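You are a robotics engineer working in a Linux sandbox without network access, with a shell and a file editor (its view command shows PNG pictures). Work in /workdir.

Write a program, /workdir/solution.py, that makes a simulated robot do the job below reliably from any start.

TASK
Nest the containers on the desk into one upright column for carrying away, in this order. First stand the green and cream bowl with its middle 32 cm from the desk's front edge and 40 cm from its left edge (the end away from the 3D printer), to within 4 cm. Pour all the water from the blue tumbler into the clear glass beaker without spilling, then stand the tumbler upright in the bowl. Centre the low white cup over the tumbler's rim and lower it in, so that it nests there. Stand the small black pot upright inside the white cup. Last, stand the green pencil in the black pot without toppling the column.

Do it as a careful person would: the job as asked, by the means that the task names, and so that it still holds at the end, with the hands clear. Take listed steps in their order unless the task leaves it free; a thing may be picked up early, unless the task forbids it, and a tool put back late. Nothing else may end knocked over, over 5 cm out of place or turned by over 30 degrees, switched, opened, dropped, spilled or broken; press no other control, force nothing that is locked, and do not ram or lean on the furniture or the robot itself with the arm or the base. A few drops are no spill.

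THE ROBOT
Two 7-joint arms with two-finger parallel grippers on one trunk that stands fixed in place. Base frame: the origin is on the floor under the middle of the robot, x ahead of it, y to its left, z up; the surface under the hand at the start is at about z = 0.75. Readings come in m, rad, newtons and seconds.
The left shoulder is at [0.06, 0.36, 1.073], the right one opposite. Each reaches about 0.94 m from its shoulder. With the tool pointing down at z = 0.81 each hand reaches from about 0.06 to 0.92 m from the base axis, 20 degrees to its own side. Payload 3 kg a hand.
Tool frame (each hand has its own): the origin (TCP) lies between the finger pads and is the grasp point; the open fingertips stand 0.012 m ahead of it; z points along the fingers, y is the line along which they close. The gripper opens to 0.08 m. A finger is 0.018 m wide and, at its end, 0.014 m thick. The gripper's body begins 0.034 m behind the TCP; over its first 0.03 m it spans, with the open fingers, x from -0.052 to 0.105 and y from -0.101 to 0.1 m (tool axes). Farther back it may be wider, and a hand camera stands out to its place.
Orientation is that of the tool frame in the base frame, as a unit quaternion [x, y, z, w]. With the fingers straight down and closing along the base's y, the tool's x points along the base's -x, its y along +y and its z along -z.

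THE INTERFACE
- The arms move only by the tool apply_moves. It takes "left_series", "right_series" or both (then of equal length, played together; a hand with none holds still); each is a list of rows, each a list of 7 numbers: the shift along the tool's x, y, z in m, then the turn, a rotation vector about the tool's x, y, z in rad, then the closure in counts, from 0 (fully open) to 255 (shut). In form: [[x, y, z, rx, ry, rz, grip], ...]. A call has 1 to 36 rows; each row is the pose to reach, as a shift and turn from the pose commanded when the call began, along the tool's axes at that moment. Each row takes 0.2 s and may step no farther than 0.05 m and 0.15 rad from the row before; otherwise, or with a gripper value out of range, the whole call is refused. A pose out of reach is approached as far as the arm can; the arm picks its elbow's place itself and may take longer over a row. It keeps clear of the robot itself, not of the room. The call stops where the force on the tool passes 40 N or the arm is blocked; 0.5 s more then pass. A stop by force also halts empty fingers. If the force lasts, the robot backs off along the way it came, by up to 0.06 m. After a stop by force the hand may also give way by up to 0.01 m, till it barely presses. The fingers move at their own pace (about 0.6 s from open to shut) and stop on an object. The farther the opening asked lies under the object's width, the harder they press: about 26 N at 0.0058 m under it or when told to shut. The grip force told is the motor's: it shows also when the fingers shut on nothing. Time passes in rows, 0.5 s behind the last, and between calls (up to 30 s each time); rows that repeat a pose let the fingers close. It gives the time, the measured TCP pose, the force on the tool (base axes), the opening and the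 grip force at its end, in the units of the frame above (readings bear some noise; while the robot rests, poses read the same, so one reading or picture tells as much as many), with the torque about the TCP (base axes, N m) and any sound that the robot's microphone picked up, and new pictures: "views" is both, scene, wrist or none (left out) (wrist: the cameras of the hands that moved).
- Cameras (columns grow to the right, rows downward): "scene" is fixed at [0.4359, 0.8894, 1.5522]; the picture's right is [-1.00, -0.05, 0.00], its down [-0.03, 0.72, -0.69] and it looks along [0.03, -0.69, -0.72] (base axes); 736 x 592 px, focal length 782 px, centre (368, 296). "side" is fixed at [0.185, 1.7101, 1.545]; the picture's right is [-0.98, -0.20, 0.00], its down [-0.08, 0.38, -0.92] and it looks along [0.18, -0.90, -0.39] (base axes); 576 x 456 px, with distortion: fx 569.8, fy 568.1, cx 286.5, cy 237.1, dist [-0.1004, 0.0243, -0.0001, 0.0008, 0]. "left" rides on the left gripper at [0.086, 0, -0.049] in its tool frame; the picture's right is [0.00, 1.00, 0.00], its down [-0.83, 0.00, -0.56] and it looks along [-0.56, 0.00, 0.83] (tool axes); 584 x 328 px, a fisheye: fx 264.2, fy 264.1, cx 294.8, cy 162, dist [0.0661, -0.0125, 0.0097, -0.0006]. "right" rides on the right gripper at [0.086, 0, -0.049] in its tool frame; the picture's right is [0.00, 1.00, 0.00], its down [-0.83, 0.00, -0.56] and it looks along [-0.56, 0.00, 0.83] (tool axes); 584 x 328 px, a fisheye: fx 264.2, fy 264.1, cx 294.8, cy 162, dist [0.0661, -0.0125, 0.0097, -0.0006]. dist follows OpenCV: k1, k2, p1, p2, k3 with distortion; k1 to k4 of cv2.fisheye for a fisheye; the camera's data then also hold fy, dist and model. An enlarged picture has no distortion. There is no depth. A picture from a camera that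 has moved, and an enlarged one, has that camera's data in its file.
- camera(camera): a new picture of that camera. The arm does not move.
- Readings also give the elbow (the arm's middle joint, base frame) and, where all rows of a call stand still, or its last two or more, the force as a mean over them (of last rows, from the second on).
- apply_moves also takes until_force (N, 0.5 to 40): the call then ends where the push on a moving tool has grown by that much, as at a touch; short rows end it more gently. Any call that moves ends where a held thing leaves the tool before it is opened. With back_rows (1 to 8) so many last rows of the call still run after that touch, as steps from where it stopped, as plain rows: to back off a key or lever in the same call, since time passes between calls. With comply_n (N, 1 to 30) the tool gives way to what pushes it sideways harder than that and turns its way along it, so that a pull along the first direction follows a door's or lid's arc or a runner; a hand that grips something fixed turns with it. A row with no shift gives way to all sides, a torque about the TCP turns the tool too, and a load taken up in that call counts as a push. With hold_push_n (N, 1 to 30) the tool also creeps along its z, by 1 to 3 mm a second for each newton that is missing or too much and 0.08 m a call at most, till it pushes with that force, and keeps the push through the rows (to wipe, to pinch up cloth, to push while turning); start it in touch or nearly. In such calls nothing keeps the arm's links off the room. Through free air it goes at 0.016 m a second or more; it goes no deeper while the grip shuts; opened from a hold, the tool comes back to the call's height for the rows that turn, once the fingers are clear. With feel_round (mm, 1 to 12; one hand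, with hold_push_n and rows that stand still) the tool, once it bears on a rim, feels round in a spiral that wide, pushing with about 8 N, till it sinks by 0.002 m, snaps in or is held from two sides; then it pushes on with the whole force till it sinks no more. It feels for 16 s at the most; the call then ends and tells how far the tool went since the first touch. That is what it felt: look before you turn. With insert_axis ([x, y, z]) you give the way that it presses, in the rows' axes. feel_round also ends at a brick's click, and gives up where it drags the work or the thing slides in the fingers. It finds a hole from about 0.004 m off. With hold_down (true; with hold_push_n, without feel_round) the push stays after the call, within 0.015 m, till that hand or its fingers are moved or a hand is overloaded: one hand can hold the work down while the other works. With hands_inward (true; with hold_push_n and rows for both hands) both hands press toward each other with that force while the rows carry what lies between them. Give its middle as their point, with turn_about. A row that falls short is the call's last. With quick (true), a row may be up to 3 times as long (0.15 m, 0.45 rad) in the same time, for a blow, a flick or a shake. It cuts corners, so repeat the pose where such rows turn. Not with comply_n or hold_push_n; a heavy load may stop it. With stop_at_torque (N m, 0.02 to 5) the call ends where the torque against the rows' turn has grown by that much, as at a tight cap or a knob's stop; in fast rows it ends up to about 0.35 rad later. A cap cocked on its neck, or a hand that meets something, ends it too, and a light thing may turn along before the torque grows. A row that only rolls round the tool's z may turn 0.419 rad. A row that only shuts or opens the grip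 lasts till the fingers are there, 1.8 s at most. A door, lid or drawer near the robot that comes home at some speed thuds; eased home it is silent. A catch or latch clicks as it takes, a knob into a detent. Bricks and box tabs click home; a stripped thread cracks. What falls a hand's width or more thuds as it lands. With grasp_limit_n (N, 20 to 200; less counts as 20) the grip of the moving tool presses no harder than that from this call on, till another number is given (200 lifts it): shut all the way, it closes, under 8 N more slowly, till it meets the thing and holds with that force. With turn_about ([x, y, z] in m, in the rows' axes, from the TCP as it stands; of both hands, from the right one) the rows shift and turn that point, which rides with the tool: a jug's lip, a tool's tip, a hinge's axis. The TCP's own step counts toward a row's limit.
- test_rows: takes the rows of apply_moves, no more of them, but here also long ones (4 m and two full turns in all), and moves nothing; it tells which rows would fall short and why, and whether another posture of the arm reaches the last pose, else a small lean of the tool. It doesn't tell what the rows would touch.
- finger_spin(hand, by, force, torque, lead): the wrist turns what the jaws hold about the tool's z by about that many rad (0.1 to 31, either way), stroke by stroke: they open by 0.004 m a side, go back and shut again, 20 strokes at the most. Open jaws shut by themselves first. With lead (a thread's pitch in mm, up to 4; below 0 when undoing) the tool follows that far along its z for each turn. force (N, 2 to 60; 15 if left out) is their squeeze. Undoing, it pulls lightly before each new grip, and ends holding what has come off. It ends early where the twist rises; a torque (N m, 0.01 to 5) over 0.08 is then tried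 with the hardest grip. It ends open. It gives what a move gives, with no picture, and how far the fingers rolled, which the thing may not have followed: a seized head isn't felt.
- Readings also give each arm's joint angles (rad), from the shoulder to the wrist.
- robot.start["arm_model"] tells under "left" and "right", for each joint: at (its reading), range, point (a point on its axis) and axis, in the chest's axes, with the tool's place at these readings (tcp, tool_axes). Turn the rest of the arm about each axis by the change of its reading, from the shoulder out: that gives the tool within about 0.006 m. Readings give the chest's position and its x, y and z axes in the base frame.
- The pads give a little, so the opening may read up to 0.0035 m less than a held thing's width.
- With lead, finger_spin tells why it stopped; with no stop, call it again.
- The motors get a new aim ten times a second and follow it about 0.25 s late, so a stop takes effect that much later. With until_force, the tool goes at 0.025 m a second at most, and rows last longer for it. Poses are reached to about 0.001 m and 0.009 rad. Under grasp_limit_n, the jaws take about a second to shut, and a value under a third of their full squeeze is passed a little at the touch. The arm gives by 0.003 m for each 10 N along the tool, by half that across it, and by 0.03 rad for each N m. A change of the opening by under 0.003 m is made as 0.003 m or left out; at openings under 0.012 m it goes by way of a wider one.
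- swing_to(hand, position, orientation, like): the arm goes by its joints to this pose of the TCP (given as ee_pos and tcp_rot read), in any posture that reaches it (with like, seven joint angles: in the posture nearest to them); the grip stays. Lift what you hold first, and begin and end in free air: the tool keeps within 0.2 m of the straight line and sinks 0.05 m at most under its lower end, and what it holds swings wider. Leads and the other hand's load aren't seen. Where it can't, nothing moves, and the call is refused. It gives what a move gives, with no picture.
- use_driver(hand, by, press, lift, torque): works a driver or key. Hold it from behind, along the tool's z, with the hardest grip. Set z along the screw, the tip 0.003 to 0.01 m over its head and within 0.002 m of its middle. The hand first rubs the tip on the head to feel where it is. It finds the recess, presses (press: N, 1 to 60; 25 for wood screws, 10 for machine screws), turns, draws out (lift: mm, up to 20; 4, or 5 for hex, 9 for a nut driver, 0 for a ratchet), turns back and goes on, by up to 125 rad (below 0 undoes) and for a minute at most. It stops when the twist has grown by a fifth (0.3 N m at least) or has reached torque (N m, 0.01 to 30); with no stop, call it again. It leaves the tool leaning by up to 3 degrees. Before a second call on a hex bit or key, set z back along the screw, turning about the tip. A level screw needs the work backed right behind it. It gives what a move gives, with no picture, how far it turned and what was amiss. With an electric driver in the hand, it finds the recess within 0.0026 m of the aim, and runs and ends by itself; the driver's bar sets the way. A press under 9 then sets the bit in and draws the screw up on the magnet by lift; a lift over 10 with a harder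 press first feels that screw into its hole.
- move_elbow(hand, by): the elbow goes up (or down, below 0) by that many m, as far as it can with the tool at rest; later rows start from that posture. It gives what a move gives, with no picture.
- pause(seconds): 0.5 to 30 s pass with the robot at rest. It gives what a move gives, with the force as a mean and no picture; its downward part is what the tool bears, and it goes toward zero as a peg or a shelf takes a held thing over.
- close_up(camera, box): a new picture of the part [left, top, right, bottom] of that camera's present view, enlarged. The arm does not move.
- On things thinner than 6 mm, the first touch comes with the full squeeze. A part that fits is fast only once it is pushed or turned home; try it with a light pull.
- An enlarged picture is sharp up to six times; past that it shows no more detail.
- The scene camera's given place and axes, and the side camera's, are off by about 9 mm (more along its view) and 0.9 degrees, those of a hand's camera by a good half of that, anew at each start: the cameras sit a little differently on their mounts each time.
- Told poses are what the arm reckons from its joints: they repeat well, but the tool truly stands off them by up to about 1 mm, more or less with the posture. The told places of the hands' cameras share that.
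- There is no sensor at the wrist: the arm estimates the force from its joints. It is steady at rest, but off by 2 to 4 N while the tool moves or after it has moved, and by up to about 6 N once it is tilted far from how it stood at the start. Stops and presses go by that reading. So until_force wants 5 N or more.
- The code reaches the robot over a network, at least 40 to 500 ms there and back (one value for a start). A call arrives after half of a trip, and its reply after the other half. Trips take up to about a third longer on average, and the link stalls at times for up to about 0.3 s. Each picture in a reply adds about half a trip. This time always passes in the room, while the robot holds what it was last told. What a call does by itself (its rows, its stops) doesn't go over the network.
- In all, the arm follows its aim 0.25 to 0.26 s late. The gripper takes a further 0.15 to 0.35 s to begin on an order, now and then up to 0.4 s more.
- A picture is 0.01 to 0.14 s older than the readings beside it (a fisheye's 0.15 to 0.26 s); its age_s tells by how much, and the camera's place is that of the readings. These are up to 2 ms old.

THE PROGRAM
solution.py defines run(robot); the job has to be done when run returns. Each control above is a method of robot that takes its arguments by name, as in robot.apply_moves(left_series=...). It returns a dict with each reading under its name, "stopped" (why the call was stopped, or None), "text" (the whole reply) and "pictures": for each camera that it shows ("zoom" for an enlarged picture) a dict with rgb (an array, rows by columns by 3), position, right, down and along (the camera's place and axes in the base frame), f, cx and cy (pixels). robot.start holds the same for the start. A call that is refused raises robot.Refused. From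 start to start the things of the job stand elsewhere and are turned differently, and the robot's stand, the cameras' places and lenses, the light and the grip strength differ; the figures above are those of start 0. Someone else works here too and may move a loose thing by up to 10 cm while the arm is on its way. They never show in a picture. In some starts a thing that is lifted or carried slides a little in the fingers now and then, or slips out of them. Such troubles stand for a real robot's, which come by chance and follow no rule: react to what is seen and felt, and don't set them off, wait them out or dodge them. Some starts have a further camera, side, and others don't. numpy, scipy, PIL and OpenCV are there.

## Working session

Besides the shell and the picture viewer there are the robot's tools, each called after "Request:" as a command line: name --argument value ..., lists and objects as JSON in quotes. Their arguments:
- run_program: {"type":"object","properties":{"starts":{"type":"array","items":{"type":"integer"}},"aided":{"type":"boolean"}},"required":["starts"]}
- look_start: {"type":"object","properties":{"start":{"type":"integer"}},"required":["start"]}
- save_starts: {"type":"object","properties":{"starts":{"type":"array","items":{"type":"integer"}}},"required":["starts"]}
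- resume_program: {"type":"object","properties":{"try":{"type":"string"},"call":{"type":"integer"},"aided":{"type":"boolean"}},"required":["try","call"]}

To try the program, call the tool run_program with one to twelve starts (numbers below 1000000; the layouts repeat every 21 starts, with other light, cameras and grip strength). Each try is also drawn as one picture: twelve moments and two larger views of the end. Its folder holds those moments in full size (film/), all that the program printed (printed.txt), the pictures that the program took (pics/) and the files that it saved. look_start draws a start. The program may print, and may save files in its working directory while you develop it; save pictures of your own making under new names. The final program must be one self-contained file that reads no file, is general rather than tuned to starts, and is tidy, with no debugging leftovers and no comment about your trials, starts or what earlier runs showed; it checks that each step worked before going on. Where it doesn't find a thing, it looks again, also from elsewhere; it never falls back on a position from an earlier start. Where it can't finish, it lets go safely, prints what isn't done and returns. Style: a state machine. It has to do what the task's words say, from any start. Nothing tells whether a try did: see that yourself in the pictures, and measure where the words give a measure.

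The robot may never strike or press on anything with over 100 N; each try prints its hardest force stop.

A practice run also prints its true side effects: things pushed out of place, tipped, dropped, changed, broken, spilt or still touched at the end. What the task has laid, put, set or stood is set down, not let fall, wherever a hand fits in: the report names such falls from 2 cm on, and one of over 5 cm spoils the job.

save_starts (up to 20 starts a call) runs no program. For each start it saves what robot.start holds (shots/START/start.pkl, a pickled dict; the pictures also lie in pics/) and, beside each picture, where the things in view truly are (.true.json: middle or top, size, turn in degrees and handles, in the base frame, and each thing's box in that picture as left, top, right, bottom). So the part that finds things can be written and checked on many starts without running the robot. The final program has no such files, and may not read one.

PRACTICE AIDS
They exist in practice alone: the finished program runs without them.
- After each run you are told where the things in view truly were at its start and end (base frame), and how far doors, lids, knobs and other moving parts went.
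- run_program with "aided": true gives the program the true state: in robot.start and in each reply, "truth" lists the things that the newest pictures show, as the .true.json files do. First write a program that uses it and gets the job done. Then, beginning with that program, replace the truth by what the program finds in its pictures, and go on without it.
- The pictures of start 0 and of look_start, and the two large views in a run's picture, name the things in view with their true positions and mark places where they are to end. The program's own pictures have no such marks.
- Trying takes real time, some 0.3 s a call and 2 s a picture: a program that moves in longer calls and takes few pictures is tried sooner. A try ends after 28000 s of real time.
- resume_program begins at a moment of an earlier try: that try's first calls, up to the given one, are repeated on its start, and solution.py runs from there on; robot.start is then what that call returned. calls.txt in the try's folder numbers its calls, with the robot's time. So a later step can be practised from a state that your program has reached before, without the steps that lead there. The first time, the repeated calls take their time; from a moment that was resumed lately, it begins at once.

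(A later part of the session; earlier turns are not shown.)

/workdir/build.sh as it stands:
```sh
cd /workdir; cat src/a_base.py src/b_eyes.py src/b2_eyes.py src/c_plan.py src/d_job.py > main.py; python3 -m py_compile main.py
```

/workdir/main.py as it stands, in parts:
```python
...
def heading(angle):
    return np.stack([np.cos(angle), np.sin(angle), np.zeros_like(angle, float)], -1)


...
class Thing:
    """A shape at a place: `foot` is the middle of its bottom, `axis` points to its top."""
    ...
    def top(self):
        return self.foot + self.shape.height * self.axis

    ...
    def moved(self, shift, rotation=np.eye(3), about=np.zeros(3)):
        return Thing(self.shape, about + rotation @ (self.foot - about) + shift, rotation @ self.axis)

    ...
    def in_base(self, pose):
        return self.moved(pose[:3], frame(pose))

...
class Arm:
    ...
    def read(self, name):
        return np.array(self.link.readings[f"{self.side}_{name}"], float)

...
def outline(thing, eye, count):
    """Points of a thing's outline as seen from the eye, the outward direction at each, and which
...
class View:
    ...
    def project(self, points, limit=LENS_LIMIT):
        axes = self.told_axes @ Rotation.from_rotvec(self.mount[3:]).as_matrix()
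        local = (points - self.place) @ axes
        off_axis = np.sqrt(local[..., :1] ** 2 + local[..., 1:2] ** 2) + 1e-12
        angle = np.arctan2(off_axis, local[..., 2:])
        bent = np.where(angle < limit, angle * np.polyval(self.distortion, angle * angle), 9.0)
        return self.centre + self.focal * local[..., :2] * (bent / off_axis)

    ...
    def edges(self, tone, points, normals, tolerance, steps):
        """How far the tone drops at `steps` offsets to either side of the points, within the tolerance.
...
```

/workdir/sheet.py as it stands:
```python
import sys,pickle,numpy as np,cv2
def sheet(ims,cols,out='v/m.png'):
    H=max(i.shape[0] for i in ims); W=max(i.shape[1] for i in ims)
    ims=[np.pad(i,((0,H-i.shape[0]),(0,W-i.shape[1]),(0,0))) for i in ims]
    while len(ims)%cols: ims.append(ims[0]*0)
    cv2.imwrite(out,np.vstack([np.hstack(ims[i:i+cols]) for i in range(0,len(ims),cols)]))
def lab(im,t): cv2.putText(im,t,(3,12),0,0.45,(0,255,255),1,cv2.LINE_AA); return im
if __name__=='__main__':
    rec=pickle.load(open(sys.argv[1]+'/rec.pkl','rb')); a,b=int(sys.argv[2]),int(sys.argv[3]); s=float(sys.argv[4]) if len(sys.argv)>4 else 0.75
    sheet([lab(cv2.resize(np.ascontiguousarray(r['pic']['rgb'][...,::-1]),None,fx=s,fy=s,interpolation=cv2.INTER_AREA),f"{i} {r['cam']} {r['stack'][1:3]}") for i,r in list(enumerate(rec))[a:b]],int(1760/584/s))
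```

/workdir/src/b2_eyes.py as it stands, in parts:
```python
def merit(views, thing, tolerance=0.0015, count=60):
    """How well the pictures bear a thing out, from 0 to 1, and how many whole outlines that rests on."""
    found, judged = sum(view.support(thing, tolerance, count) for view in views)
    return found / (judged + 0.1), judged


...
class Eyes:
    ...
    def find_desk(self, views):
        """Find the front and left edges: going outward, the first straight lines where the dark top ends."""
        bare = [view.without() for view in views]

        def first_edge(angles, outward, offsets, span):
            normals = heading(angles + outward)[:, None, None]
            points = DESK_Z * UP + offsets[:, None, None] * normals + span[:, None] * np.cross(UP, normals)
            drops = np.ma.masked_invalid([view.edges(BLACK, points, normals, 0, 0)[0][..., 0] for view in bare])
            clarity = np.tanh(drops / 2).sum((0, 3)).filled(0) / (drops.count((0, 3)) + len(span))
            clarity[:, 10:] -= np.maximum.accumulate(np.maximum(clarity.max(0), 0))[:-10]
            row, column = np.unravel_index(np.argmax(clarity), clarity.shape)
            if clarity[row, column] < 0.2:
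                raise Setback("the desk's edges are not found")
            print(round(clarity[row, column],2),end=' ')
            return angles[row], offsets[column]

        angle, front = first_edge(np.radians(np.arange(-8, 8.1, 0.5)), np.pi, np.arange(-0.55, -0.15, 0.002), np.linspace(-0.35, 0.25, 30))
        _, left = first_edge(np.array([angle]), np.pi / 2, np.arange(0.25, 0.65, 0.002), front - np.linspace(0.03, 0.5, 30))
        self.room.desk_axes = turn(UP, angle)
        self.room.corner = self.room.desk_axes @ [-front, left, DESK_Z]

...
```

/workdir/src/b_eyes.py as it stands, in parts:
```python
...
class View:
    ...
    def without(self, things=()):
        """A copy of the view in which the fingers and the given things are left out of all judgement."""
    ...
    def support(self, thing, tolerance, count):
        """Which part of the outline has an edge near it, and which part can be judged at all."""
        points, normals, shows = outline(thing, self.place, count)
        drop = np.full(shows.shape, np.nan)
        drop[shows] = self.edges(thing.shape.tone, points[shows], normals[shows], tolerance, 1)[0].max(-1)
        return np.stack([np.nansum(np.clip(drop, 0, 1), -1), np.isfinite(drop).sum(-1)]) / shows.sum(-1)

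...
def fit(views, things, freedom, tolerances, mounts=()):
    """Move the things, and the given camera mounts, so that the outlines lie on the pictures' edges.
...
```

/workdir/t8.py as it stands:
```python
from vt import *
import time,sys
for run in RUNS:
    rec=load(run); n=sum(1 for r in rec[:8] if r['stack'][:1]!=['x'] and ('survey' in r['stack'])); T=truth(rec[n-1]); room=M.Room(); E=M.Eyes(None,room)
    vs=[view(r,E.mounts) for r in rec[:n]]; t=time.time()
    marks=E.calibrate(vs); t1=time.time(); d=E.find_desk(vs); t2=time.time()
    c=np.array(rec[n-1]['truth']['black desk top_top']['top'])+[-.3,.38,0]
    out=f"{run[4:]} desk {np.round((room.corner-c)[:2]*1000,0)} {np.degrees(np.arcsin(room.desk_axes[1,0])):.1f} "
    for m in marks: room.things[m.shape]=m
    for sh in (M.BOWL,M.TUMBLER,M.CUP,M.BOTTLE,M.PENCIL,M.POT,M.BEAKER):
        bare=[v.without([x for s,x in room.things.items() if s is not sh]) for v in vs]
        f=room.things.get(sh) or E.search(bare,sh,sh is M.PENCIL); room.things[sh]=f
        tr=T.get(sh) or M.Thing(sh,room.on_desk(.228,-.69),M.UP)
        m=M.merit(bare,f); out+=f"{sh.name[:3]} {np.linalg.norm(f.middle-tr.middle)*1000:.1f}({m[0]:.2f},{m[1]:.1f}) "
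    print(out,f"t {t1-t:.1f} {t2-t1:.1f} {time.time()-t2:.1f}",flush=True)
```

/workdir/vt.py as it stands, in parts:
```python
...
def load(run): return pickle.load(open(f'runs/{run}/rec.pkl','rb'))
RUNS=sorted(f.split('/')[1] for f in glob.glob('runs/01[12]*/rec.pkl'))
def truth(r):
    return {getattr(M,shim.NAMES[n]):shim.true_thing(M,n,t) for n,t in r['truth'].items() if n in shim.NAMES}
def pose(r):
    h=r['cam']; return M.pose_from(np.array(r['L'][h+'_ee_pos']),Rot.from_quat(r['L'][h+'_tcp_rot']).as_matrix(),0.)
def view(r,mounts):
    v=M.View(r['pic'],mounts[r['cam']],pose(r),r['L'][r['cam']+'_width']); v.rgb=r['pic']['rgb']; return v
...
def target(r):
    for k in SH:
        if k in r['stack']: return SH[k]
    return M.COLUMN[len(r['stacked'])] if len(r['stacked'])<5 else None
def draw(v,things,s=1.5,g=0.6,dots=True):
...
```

View /workdir/v/m.png

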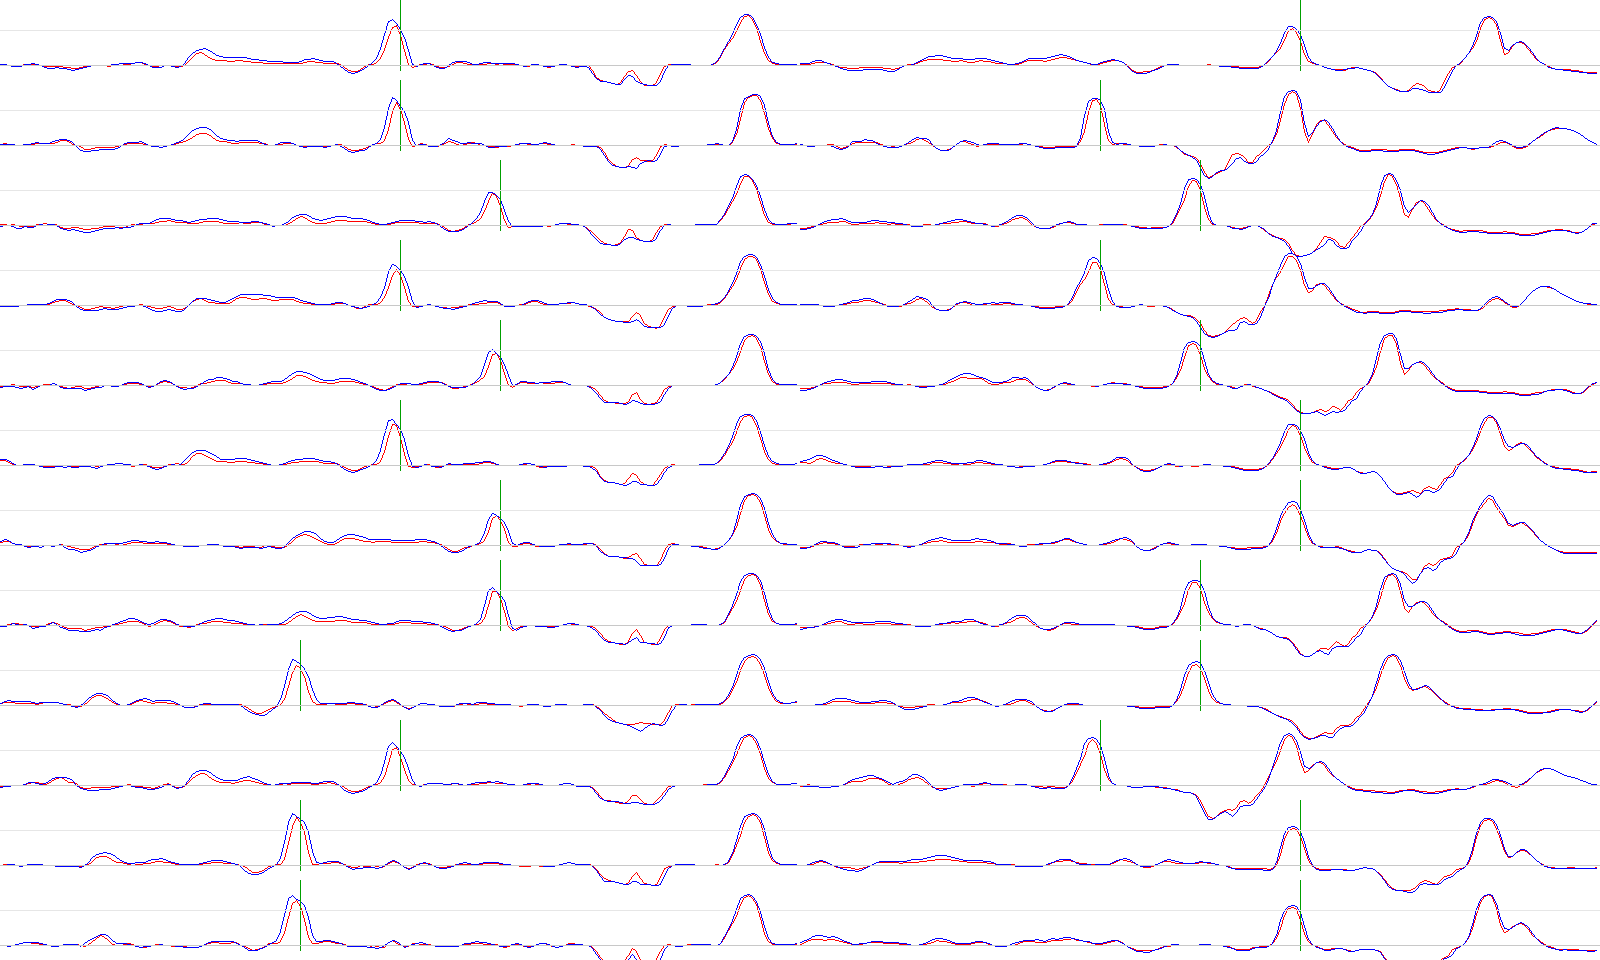

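```bash
cd /workdir && python3 - <<'E'
s=open('src/b2_eyes.py').read()
s=s.replace("clarity = np.tanh(drops / 2).sum((0, 3)).filled(0) / (drops.count((0, 3)) + len(span))","clarity = np.median(np.tanh(drops / 2).mean(0).filled(0), -1)")
s=s.replace("return angles[row], offsets[column]","return angles[row], offsets[column] + DESK_CHAMFER").replace("np.arange(-0.55, -0.15, 0.002)","np.arange(-0.55, -0.22, 0.002)")
s+="DESK_CHAMFER = 0.003\n"
open('src/b2_eyes.py','w').write(s)
s=open('src/b_eyes.py').read()
s=s.replace("np.nansum(np.clip(drop, 0, 1), -1)","np.nansum(np.clip(1.3 * drop - 0.3, 0, 1), -1)")
open('src/b_eyes.py','w').write(s)
E
sh build.sh; python3 t8.py
cat > t10.py <<'E'
from vt import *
import collections
ref=pickle.load(open('ref.pkl','rb')); res=collections.defaultdict(list); rng=np.random.default_rng(0)
def heldT(r):
    for n,f,a in r['held'].values():
        return M.Thing([s for s in M.COLUMN if s.name==n][0],f,a).in_base(pose(r))
for run in RUNS[4:]:
    rec=load(run)
    for r in rec[6:]:
        T=truth(r); v=view(r,ref[run]); p=pose(r); sh=target(r); h=heldT(r)
        if h is None:
            if not ('approach' in r['stack'] or 'take' in r['stack']): continue
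            t=T[sh]; hh=p[2]-max(t.top[2],t.foot[2]); key=(sh.name,0 if hh>0.06 else 1 if hh>0.012 else 2)
        elif r['stack'][:2]==['check_grip','pour']: sh=M.BEAKER; t=T[sh]; key=('beaker',0)
        else: continue
        bare=[v.without([x for s,x in T.items() if s is not sh and not(h and s is h.shape)]+([h] if h else []))]
        fr=M.STANDING if t.upright else M.LYING
        f=M.fit(bare,[t.moved(np.array([.002,-.002,0]))],fr,[.006,.004,.002,.001])[0]
        fal=[M.merit(bare,M.fit(bare,[t.moved(.04*M.heading(a))],fr,[.006,.004,.002,.001])[0])[0] for a in p[3]+np.radians([40,90,150,210,270,320])]
        res[key].append((np.linalg.norm(f.middle-t.middle)*1000,*M.merit(bare,f),max(fal)))
for k in sorted(res): print(k,' '.join(f'({a:.1f}|{b:.2f},{c:.1f}|{d:.2f})' for a,b,c,d in res[k]))
E
python3 t10.py
```

```text
0.57 0.68 start0 desk [ 1. -1.] 0.0 bow 1.1(0.96,4.2) tum 2.2(0.95,4.7) cup 0.9(0.98,5.7) spr 1.2(0.90,5.3) pen 0.6(0.98,4.9) pot 1.6(0.87,6.0) bea 1.9(0.90,4.3)  t 3.9 0.5 8.7
0.61 0.77 start1 desk [-1.  1.] 0.0 bow 1.7(0.96,4.4) tum 0.7(0.98,5.9) cup 1.1(0.98,6.0) spr 0.7(0.90,4.4) pen 1.3(0.98,4.1) pot 0.7(0.83,6.0) bea 1.7(0.80,4.8)  t 4.2 0.4 8.5
0.63 0.75 start2 desk [3. 2.] -0.5 bow 1.0(0.98,4.5) tum 1.5(0.97,6.0) cup 0.8(0.98,6.0) spr 1.3(0.91,4.7) pen 0.4(0.98,4.3) pot 2.1(0.86,5.5) bea 2.4(0.79,4.1)  t 3.5 0.4 7.5
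0.58 0.73 start4 desk [-1.  1.] 0.0 bow 0.8(0.97,4.3) tum 2.3(0.96,5.1) cup 0.6(0.83,5.9) spr 2.3(0.89,4.5) pen 0.7(0.98,4.2) pot 1.0(0.87,5.0) bea 3.4(0.71,3.6)  t 3.3 0.4 7.0
0.64 0.71 start10 desk [-1. -1.] 0.0 bow 1.0(0.97,4.1) tum 1.0(0.95,5.6) cup 0.5(0.98,6.0) spr 1.5(0.91,4.7) pen 1.1(0.98,4.2) pot 0.5(0.92,5.4) bea 1.6(0.88,5.2)  t 3.4 0.4 8.6
0.62 0.59 start11 desk [3. 2.] -0.5 bow 0.5(0.97,4.1) tum 0.9(0.97,6.0) cup 1.1(0.94,6.0) spr 1.1(0.93,5.2) pen 0.8(0.98,4.9) pot 1.8(0.88,6.0) bea 3.1(0.85,5.4)  t 4.0 0.5 7.5
0.49 0.62 start3 desk [-5. -4.] 0.5 bow 1.6(0.97,4.6) tum 2.6(0.89,5.1) cup 1.0(0.98,6.0) spr 1.8(0.91,5.5) pen 0.4(0.98,4.9) pot 2.3(0.94,4.8) bea 1.1(0.83,5.8)  t 3.3 0.5 7.6
0.61 0.68 start5 desk [-1.  1.] 0.0 bow 0.6(0.98,5.6) tum 0.7(0.98,6.0) cup 0.6(0.98,6.0) spr 1.6(0.91,4.7) pen 0.6(0.98,4.5) pot 0.7(0.87,6.0) bea 2.5(0.74,4.5)  t 3.2 0.5 7.9
0.62 0.56 start6 desk [-1.  1.] 0.0 bow 1.7(0.97,3.0) tum 1.0(0.95,5.8) cup 1.0(0.98,5.0) spr 0.9(0.91,4.8) pen 1.4(0.98,4.5) pot 1.1(0.85,6.0) bea 0.7(0.79,5.4)  t 3.2 0.4 7.1
0.62 0.83 start7 desk [ 1. -1.] 0.0 bow 0.6(0.98,4.0) tum 1.4(0.97,5.5) cup 0.7(0.98,5.7) spr 2.3(0.91,4.5) pen 0.5(0.98,4.1) pot 2.4(0.90,4.4) bea 1.4(0.84,5.9)  t 3.9 0.4 6.6
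0.75 0.52 start8 desk [-1. -1.] 0.0 bow 1.2(0.97,3.3) tum 0.6(0.97,5.7) cup 0.6(0.98,6.0) spr 0.6(0.90,5.5) pen 0.7(0.98,4.9) pot 0.4(0.85,5.7) bea 1.2(0.85,3.1)  t 3.6 0.4 6.6
0.64 0.55 start9 desk [ 1. -1.] 0.0 bow 1.0(0.98,4.0) tum 0.6(0.97,5.8) cup 1.0(0.98,6.0) spr 3.1(0.91,5.5) pen 0.8(0.98,5.0) pot 1.9(0.88,5.3) bea 1.8(0.89,3.9)  t 3.4 0.3 5.8
('beaker', 0) (3.1|0.73,0.9|0.49) (2.9|0.86,0.9|0.48) (2.6|0.87,0.9|0.51) (2.6|0.85,0.9|0.48) (2.5|0.82,0.8|0.48) (2.4|0.84,0.8|0.49) (1.5|0.87,1.0|0.38) (1.6|0.87,1.0|0.43) (1.3|0.80,0.9|0.55) (1.6|0.84,0.9|0.45) (0.7|0.70,1.0|0.54) (0.6|0.76,0.9|0.48) (2.1|0.70,1.0|0.46) (0.3|0.60,1.0|0.39) (1.4|0.54,0.9|0.48) (1.2|0.59,0.9|0.47)
('bowl', 0) (1.1|0.84,1.0|0.08) (0.3|0.91,1.0|0.12) (1.2|0.74,0.3|0.27) (1.7|0.91,1.0|0.09) (0.1|0.91,1.0|0.10) (0.5|0.88,1.0|0.08) (0.4|0.91,1.0|0.10) (0.8|0.88,1.0|0.08) (1.1|0.91,1.0|0.09)
('bowl', 1) (1.6|0.70,0.9|0.15) (0.9|0.84,0.9|0.23) (2.8|0.00,0.0|0.00) (2.1|0.75,0.9|0.21) (0.7|0.74,0.9|0.21) (0.5|0.60,0.8|0.08) (0.6|0.79,0.9|0.24) (0.8|0.60,0.9|0.13) (1.4|0.79,0.9|0.25)
('bowl', 2) (2.0|0.44,0.5|0.13) (1.0|0.62,0.5|0.24) (2.8|0.00,0.0|0.00) (1.8|0.58,0.5|0.27) (0.4|0.73,0.5|0.26) (0.5|0.46,0.5|0.10) (1.2|0.59,0.5|0.18) (0.4|0.44,0.5|0.14) (2.6|0.54,0.5|0.17)
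('cup', 0) (0.4|0.90,0.9|0.10) (0.2|0.91,1.0|0.14) (0.9|0.91,1.0|0.07) (0.9|0.90,0.9|0.12) (0.8|0.91,1.0|0.10) (0.5|0.91,1.0|0.06) (0.5|0.90,0.9|0.08) (0.0|0.90,1.0|0.14)
('cup', 1) (0.8|0.89,0.8|0.11) (0.9|0.91,1.0|0.10) (1.0|0.91,1.0|0.11) (0.5|0.89,0.8|0.08) (1.1|0.91,1.0|0.18) (1.1|0.91,1.0|0.10) (1.0|0.89,0.8|0.21) (0.9|0.86,1.0|0.25)
('cup', 2) (1.3|0.80,0.7|0.15) (1.2|0.88,0.7|0.28) (1.5|0.87,0.7|0.11) (1.0|0.85,0.6|0.13) (1.5|0.90,0.9|0.16) (1.4|0.88,0.8|0.08) (1.5|0.83,0.6|0.14) (1.0|0.76,0.8|0.12)
('pencil', 0) (0.8|0.85,0.9|0.06) (0.6|0.86,0.9|0.01) (0.8|0.84,0.9|0.01) (0.7|0.88,0.9|0.07) (1.4|0.91,1.0|0.00) (0.3|0.90,0.9|0.00) (1.2|0.90,0.9|0.00) (0.8|0.90,0.9|0.01) (1.1|0.91,1.0|0.00) (0.4|0.90,0.9|0.01)
('pencil', 1) (1.6|0.85,0.9|0.02) (2.3|0.85,0.9|0.01) (2.6|0.83,0.9|0.02) (1.4|0.75,0.6|0.01) (0.8|0.89,1.0|0.00) (0.5|0.90,0.9|0.01) (1.5|0.90,0.9|0.01) (2.3|0.88,0.9|0.00) (1.3|0.72,0.6|0.00) (0.9|0.89,1.0|0.00) (1.2|0.89,0.9|0.01)
('pencil', 2) (1.8|0.84,0.8|0.02) (0.4|0.79,0.8|0.01) (1.0|0.82,0.8|0.00) (0.7|0.89,0.8|0.00) (1.1|0.90,0.9|0.01) (0.7|0.89,0.8|0.00) (1.5|0.90,0.9|0.01)
('pot', 0) (0.9|0.65,1.0|0.35) (1.0|0.70,1.0|0.26) (1.0|0.74,1.0|0.19) (0.4|0.76,1.0|0.09) (1.9|0.70,1.0|0.17) (1.3|0.56,1.0|0.33) (1.2|0.75,1.0|0.19) (0.3|0.85,1.0|0.26) (0.3|0.86,1.0|0.22)
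('pot', 1) (1.2|0.80,1.0|0.19) (1.9|0.79,1.0|0.39) (1.6|0.76,1.0|0.22) (1.2|0.81,1.0|0.12) (2.2|0.68,0.8|0.20) (1.5|0.66,1.0|0.36) (1.8|0.81,1.0|0.22) (1.0|0.87,1.0|0.40) (0.8|0.90,1.0|0.32)
('pot', 2) (0.4|0.80,1.0|0.28) (3.1|0.82,0.9|0.41) (1.2|0.85,1.0|0.24) (1.1|0.87,0.9|0.16) (0.8|0.65,0.4|0.26) (1.5|0.65,1.0|0.41) (1.8|0.86,1.0|0.30) (0.9|0.89,0.8|0.29)
('tumbler', 0) (0.2|0.91,1.0|0.16) (0.3|0.91,1.0|0.14) (0.9|0.78,1.0|0.14) (0.8|0.91,1.0|0.13) (0.7|0.91,1.0|0.13) (0.1|0.91,1.0|0.15) (0.8|0.91,1.0|0.14) (0.1|0.91,1.0|0.11)
('tumbler', 1) (0.3|0.89,0.8|0.13) (0.3|0.90,0.9|0.13) (0.7|0.84,0.9|0.18) (0.6|0.90,0.9|0.15) (0.8|0.91,1.0|0.11) (0.5|0.91,1.0|0.09) (0.5|0.89,0.8|0.13) (0.6|0.91,1.0|0.13)
('tumbler', 2) (0.2|0.78,0.4|0.14) (0.6|0.85,0.6|0.10) (0.5|0.85,0.6|0.19) (0.5|0.78,0.4|0.10) (0.8|0.87,0.7|0.07) (0.7|0.80,0.4|0.12) (0.6|0.78,0.4|0.12) (0.6|0.86,0.6|0.07)
```

```bash
cd /workdir && cat > t11.py <<'E'
from vt import *
ref=pickle.load(open('ref.pkl','rb')); ims=[]
for run in RUNS[4:]:
    for r in [r for r in load(run) if r['stack'][:2]==['check_grip','pour']][:1]:
        v=view(r,ref[run]); t=truth(r)[M.BEAKER]; f=M.fit([v],[t],M.STANDING,[.004,.002,.001])[0]
        im=draw(v,[],1.6,0.6); P,N,S=M.outline(f,v.place,80); d=v.edges(M.GLASS,P[S],N[S],.0015,1)[0].max(-1)
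        for u,x in zip(v.project(P[S]+.003*N[S]),d):
            if abs(u).max()<900: cv2.circle(im,tuple((u*1.6).astype(int)),2,(0,255,0) if x>.65 else (0,0,255),-1)
        c=int(v.project(t.middle)[0]*1.6); ims.append(lab(np.pad(im,((0,0),(200,200),(0,0)))[:340,c-20:c+420].copy(),run))
sheet(ims,4)
E
python3 t11.py
```

```text
(no output)
```

View /workdir/v/m.png

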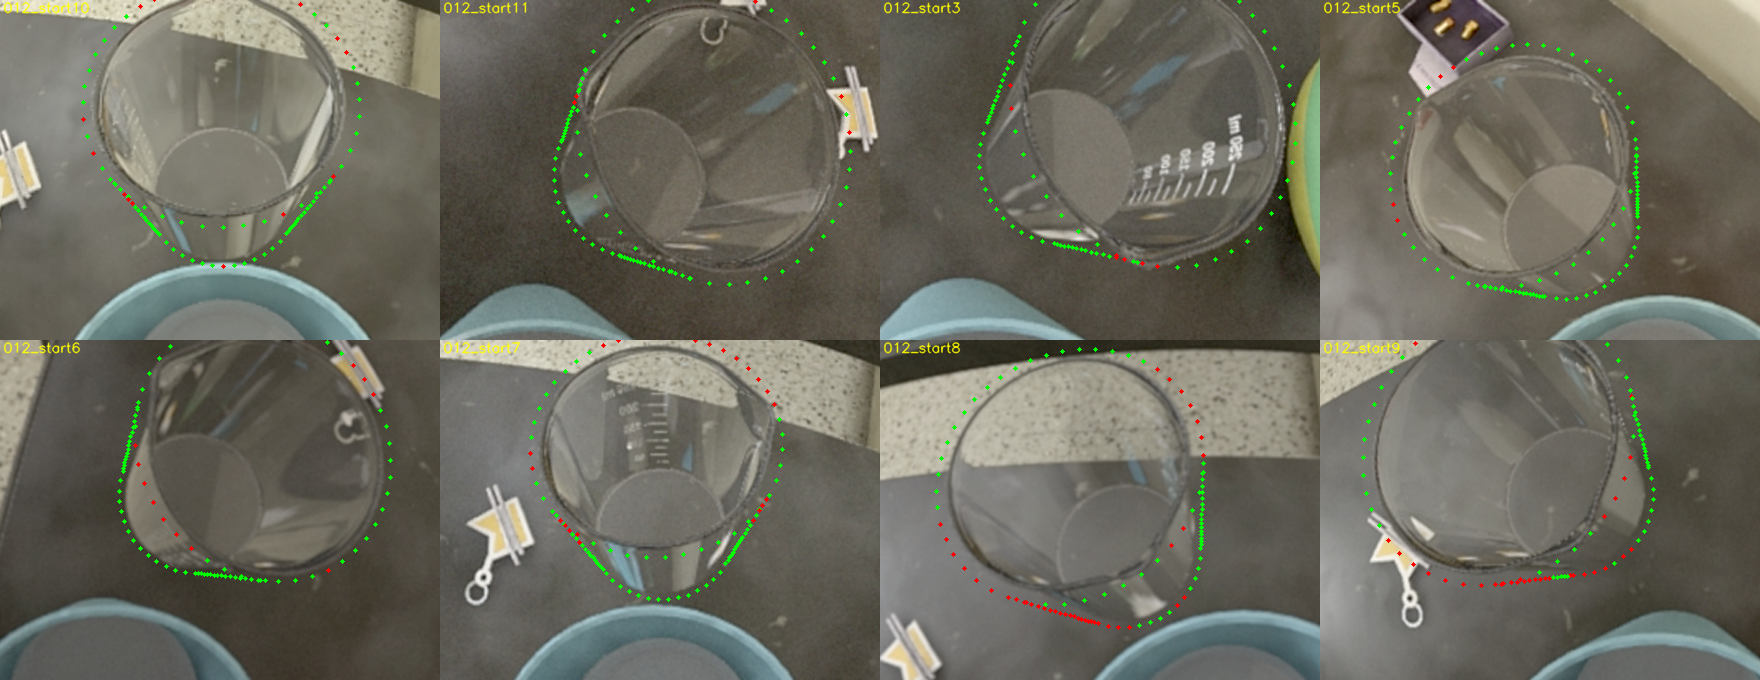

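```bash
cd /workdir && cat > t12.py <<'E'
from vt import *
from dataclasses import replace
ref=pickle.load(open('ref.pkl','rb'))
def heldT(r):
    for n,f,a in r['held'].values():
        return M.Thing([s for s in M.COLUMN if s.name==n][0],f,a).in_base(pose(r))
D=[]
for run in RUNS[4:]:
    for r in [r for r in load(run) if r['stack'][:2]==['check_grip','pour']][:1]:
        T=truth(r); D.append((view(r,ref[run]).without([x for s,x in T.items() if s not in(M.BEAKER,M.TUMBLER)]+[heldT(r)]),T[M.BEAKER],pose(r)))
S=[]
for run in RUNS:
    rec=load(run); T=truth(rec[5]); S.append(([view(r,ref[run]).without([x for s,x in T.items() if s is not M.BEAKER]) for r in rec[:6]],T[M.BEAKER]))
for tone,mouth,rr in ((M.GLASS,0,.035),((4.,4,4),.033,.035),((4.,4,4),.034,.036),((3.,3,3),.033,.035),((3.,3,3),.034,.0355),((3.,3,3),.035,.035),((2.,2,2),.034,.035)):
    sh=replace(M.BEAKER,tone=tone,mouth=mouth,rim_radius=rr); out=''; o2=''
    for v,t,p in D:
        t=M.Thing(sh,t.foot,t.axis); F=lambda d:M.fit([v],[t.moved(d)],M.STANDING,[.006,.004,.002,.001])[0]
        f=F(np.array([.002,-.002,0])); out+=f" {np.linalg.norm(f.foot-t.foot)*1000:.1f}|{M.merit([v],f)[0]:.2f}|{max(M.merit([v],F(.04*M.heading(a)))[0] for a in p[3]+np.radians([40,90,150,210,270,320])):.2f}"
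    for vs,t in S:
        t=M.Thing(sh,t.foot,t.axis); f=M.fit(vs,[t],M.STANDING,[.004,.002,.001])[0]; o2+=f" {np.linalg.norm(f.foot-t.foot)*1000:.1f}|{M.merit(vs,f)[0]:.2f}"
    print(tone,mouth,rr,out,'\n      ',o2)
E
python3 t12.py
```

```text
(4, 4, 4) 0 0.035  3.1|0.73|0.49 2.6|0.87|0.51 2.5|0.82|0.48 1.5|0.87|0.38 1.3|0.80|0.55 0.7|0.70|0.54 2.1|0.70|0.46 1.4|0.54|0.48 
        3.1|0.89 1.6|0.82 1.9|0.78 4.0|0.71 1.3|0.88 2.5|0.86 1.5|0.83 2.7|0.75 0.5|0.78 1.0|0.83 0.7|0.84 2.0|0.88
(4.0, 4, 4) 0.033 0.035  3.4|0.72|0.51 2.4|0.86|0.48 2.5|0.80|0.51 1.7|0.85|0.40 1.4|0.81|0.53 1.0|0.71|0.54 1.0|0.64|0.40 1.8|0.72|0.47 
        3.1|0.86 2.1|0.82 2.4|0.78 2.7|0.73 1.3|0.88 2.5|0.84 1.4|0.85 2.5|0.70 0.7|0.75 1.1|0.81 0.7|0.81 2.3|0.87
(4.0, 4, 4) 0.034 0.036  2.7|0.68|0.46 2.3|0.87|0.47 2.2|0.84|0.53 1.8|0.83|0.38 1.1|0.81|0.51 1.4|0.64|0.52 1.0|0.58|0.49 0.9|0.55|0.44 
        2.7|0.87 1.6|0.77 2.2|0.74 3.0|0.70 1.4|0.86 2.5|0.84 1.4|0.82 2.4|0.67 0.7|0.76 1.0|0.81 0.6|0.80 2.0|0.85
(3.0, 3, 3) 0.033 0.035  3.4|0.66|0.48 2.4|0.84|0.40 2.5|0.79|0.42 1.7|0.84|0.33 1.4|0.80|0.44 1.0|0.70|0.50 1.0|0.64|0.34 1.8|0.69|0.40 
        3.1|0.85 2.1|0.80 2.4|0.76 2.7|0.69 1.3|0.86 2.5|0.82 1.4|0.82 2.6|0.68 0.8|0.72 1.1|0.79 0.7|0.80 2.3|0.85
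(3.0, 3, 3) 0.034 0.0355  3.1|0.64|0.44 2.3|0.84|0.41 2.5|0.82|0.42 1.7|0.83|0.33 1.3|0.80|0.44 1.4|0.66|0.49 0.9|0.62|0.39 1.5|0.64|0.38 
        2.8|0.86 1.9|0.76 2.1|0.74 2.8|0.68 1.3|0.86 2.5|0.82 1.5|0.80 2.5|0.66 0.6|0.73 1.0|0.79 0.6|0.79 2.1|0.85
(3.0, 3, 3) 0.035 0.035  3.3|0.66|0.46 2.6|0.84|0.41 2.5|0.80|0.39 2.0|0.84|0.28 1.7|0.80|0.43 0.9|0.65|0.48 2.6|0.71|0.40 0.4|0.55|0.39 
        2.9|0.86 1.8|0.75 1.9|0.72 2.9|0.67 1.2|0.86 2.4|0.83 1.5|0.78 2.6|0.67 0.5|0.73 0.9|0.79 0.5|0.80 2.1|0.85
(2.0, 2, 2) 0.034 0.035  3.3|0.64|0.43 2.6|0.80|0.29 2.7|0.75|0.32 2.0|0.81|0.21 0.8|0.79|0.35 1.5|0.65|0.40 1.0|0.59|0.32 1.5|0.62|0.27 
        2.9|0.83 2.2|0.72 2.0|0.72 3.7|0.57 1.2|0.83 2.4|0.77 1.5|0.74 2.6|0.63 0.6|0.68 0.9|0.74 0.6|0.78 2.1|0.82
```

```bash
cd /workdir && python3 - <<'E'
from vt import *
for run in RUNS[4:]:
    rec=load(run); out=run
    for k in (3,5):
        r=[r for r in rec if len(r['stacked'])==k][0 if k<5 else -1]; T=r['truth']; b=np.array(T['water tumbler']['centre'])
        for n in ('bowl','desiccant cup','printed pot','pencil')[:k-1][0 if k==5 else 1:]:
            out+=f" {n[-3:]} {np.round((np.array(T[n]['centre'])-b)*1000).astype(int).tolist()} t{T[n]['tilt']}"
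        out+=' |'
    print(out)
print(rec[-1]['truth']['desiccant cup'])
E
grep -A9 "NEST_CUP" runs/012_start8/log.txt | head -5; grep "put<stack\|release<put<stack" runs/012_start8/log.txt | cut -c1-150 | sed -n 5,14p; ls runs/012_start8
```

```text
012_start10 cup [1, 0, 32] t1 | owl [0, 1, -19] t0 cup [1, 0, 31] t1 pot [1, -1, 42] t1 cil [-4, -12, 75] t111 |
012_start11 cup [-1, 0, 24] t2 | owl [0, 0, -19] t0 cup [0, 0, 23] t1 pot [-1, 0, 34] t1 cil [-3, -12, 67] t113 |
012_start3 cup [0, 0, 31] t1 | owl [0, 1, -19] t0 cup [0, 0, 31] t1 pot [1, 1, 41] t1 cil [12, 8, 74] t75 |
012_start5 cup [0, 0, 24] t1 | owl [1, 1, -19] t0 cup [0, 0, 24] t1 pot [0, 1, 34] t1 cil [7, 14, 69] t113 |
012_start6 cup [0, -1, 32] t2 | owl [0, 1, -19] t0 cup [-1, -1, 32] t2 pot [0, -1, 42] t2 cil [12, 8, 75] t74 |
012_start7 cup [0, 0, 29] t1 | owl [-1, 1, -19] t0 cup [0, 0, 29] t1 pot [1, 0, 39] t1 cil [1, -13, 71] t116 |
012_start8 cup [0, 0, 24] t2 | owl [-1, 1, -19] t0 cup [0, 0, 23] t1 pot [0, 0, 34] t1 cil [-13, 2, 69] t90 |
012_start9 cup [0, 0, 24] t1 | owl [-1, 0, -19] t0 cup [0, 0, 24] t0 pot [-1, 0, 34] t0 cil [-8, -8, 72] t96 |
{'name': 'desiccant cup', 'centre': [0.722, 0.099, 0.826], 'size': [0.066, 0.064, 0.045], 'yaw': 114.0, 'tilt': 0, 'foot_top_z': [0.803, 0.849]}
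 150.7 s  NEST_CUP
    #64 t=155.4 travel<approach<take l n=15 p=[0.635, 0.208, 0.896] w=0.0795 ypr=[-105.0, -42.0, -0.0] q=[-0.2, 0.4, 0.4, 2.2, -0.1, 0.5, -0.5]
    #66 t=157.8 approach<take<stack l n=6 p=[0.636, 0.207, 0.832] w=0.0795 ypr=[-45.0, 10.0, -0.0] q=[-0.1, 0.5, 0.4, 2.2, -0.2, 0.4, -0.4]
    #68 t=159.6 take<stack l n=3 p=[0.636, 0.207, 0.829] w=0.0795 ypr=[-45.0, 10.0, 0.0] q=[-0.1, 0.5, 0.4, 2.2, -0.2, 0.4, -0.4]
    #69 t=162.1 take<stack l n=7 p=[0.636, 0.207, 0.795] w=0.0795 ypr=[-45.0, 10.0, 0.0] q=[-0.1, 0.6, 0.3, 2.1, -0.2, 0.3, -0.4]
    #62 t=150.7 release<put<stack l n=6 p=[0.721, 0.095, 0.925] w=0.0795 ypr=[-105.0, -42.0, -0.0] q=[0.4, 0.8, 0.3, 1.3, -0.9, 1.4, -0.9]
    #74 t=170.8 travel<put<stack l n=13 p=[0.722, 0.099, 0.915] w=0.0646 ypr=[-45.0, 10.0, -0.0] q=[0.0, 0.6, 0.4, 1.7, -0.2, 0.7, -0.3] heldErr=[-0.0
    #76 t=172.8 put<stack l n=4 p=[0.721, 0.1, 0.903] w=0.0646 ypr=[-45.0, 10.0, -0.0] q=[0.0, 0.6, 0.4, 1.7, -0.2, 0.7, -0.3] heldErr=[0.0, 0.0, 0.0]
    #77 t=175.4 put<stack l n=7 p=[0.722, 0.1, 0.864] w=0.0646 ypr=[-45.0, 10.0, -0.0] q=[0.1, 0.7, 0.4, 1.7, -0.3, 0.6, -0.3] heldErr=[1.0, 0.0, -0.0
    #79 t=179.2 release<put<stack l n=6 p=[0.721, 0.1, 0.894] w=0.0797 ypr=[-45.0, 10.0, -1.0] q=[0.0, 0.7, 0.4, 1.7, -0.3, 0.7, -0.3]
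    #80 t=181.2 release<put<stack l n=6 p=[0.722, 0.101, 0.948] w=0.0797 ypr=[-45.0, 10.0, -1.0] q=[0.0, 0.6, 0.4, 1.7, -0.2, 0.8, -0.3]
    #92 t=200.7 travel<put<stack l n=17 p=[0.723, 0.099, 0.927] w=0.0371 ypr=[-45.0, -0.0, -0.0] q=[0.1, 0.7, 0.4, 1.5, -0.3, 1.0, -0.3] heldErr=[-1.0
    #94 t=202.7 put<stack l n=4 p=[0.722, 0.099, 0.915] w=0.0371 ypr=[-45.0, -0.0, -0.0] q=[0.1, 0.7, 0.4, 1.5, -0.3, 1.0, -0.3] heldErr=[0.0, -0.0, 1
    #95 t=205.9 put<stack l n=9 p=[0.722, 0.098, 0.865] w=0.0352 ypr=[-45.0, -0.0, -0.0] q=[0.1, 0.8, 0.3, 1.5, -0.3, 0.9, -0.2] heldErr=[1.0, 0.0, 1.
    #97 t=210.1 release<put<stack l n=6 p=[0.721, 0.099, 0.892] w=0.0531 ypr=[-45.0, -0.0, -0.0] q=[0.1, 0.7, 0.3, 1.5, -0.3, 1.0, -0.3]
calls.txt
film
film.png
log.txt
main_used.py
pics
printed.txt
rec.pkl
solution.py
```

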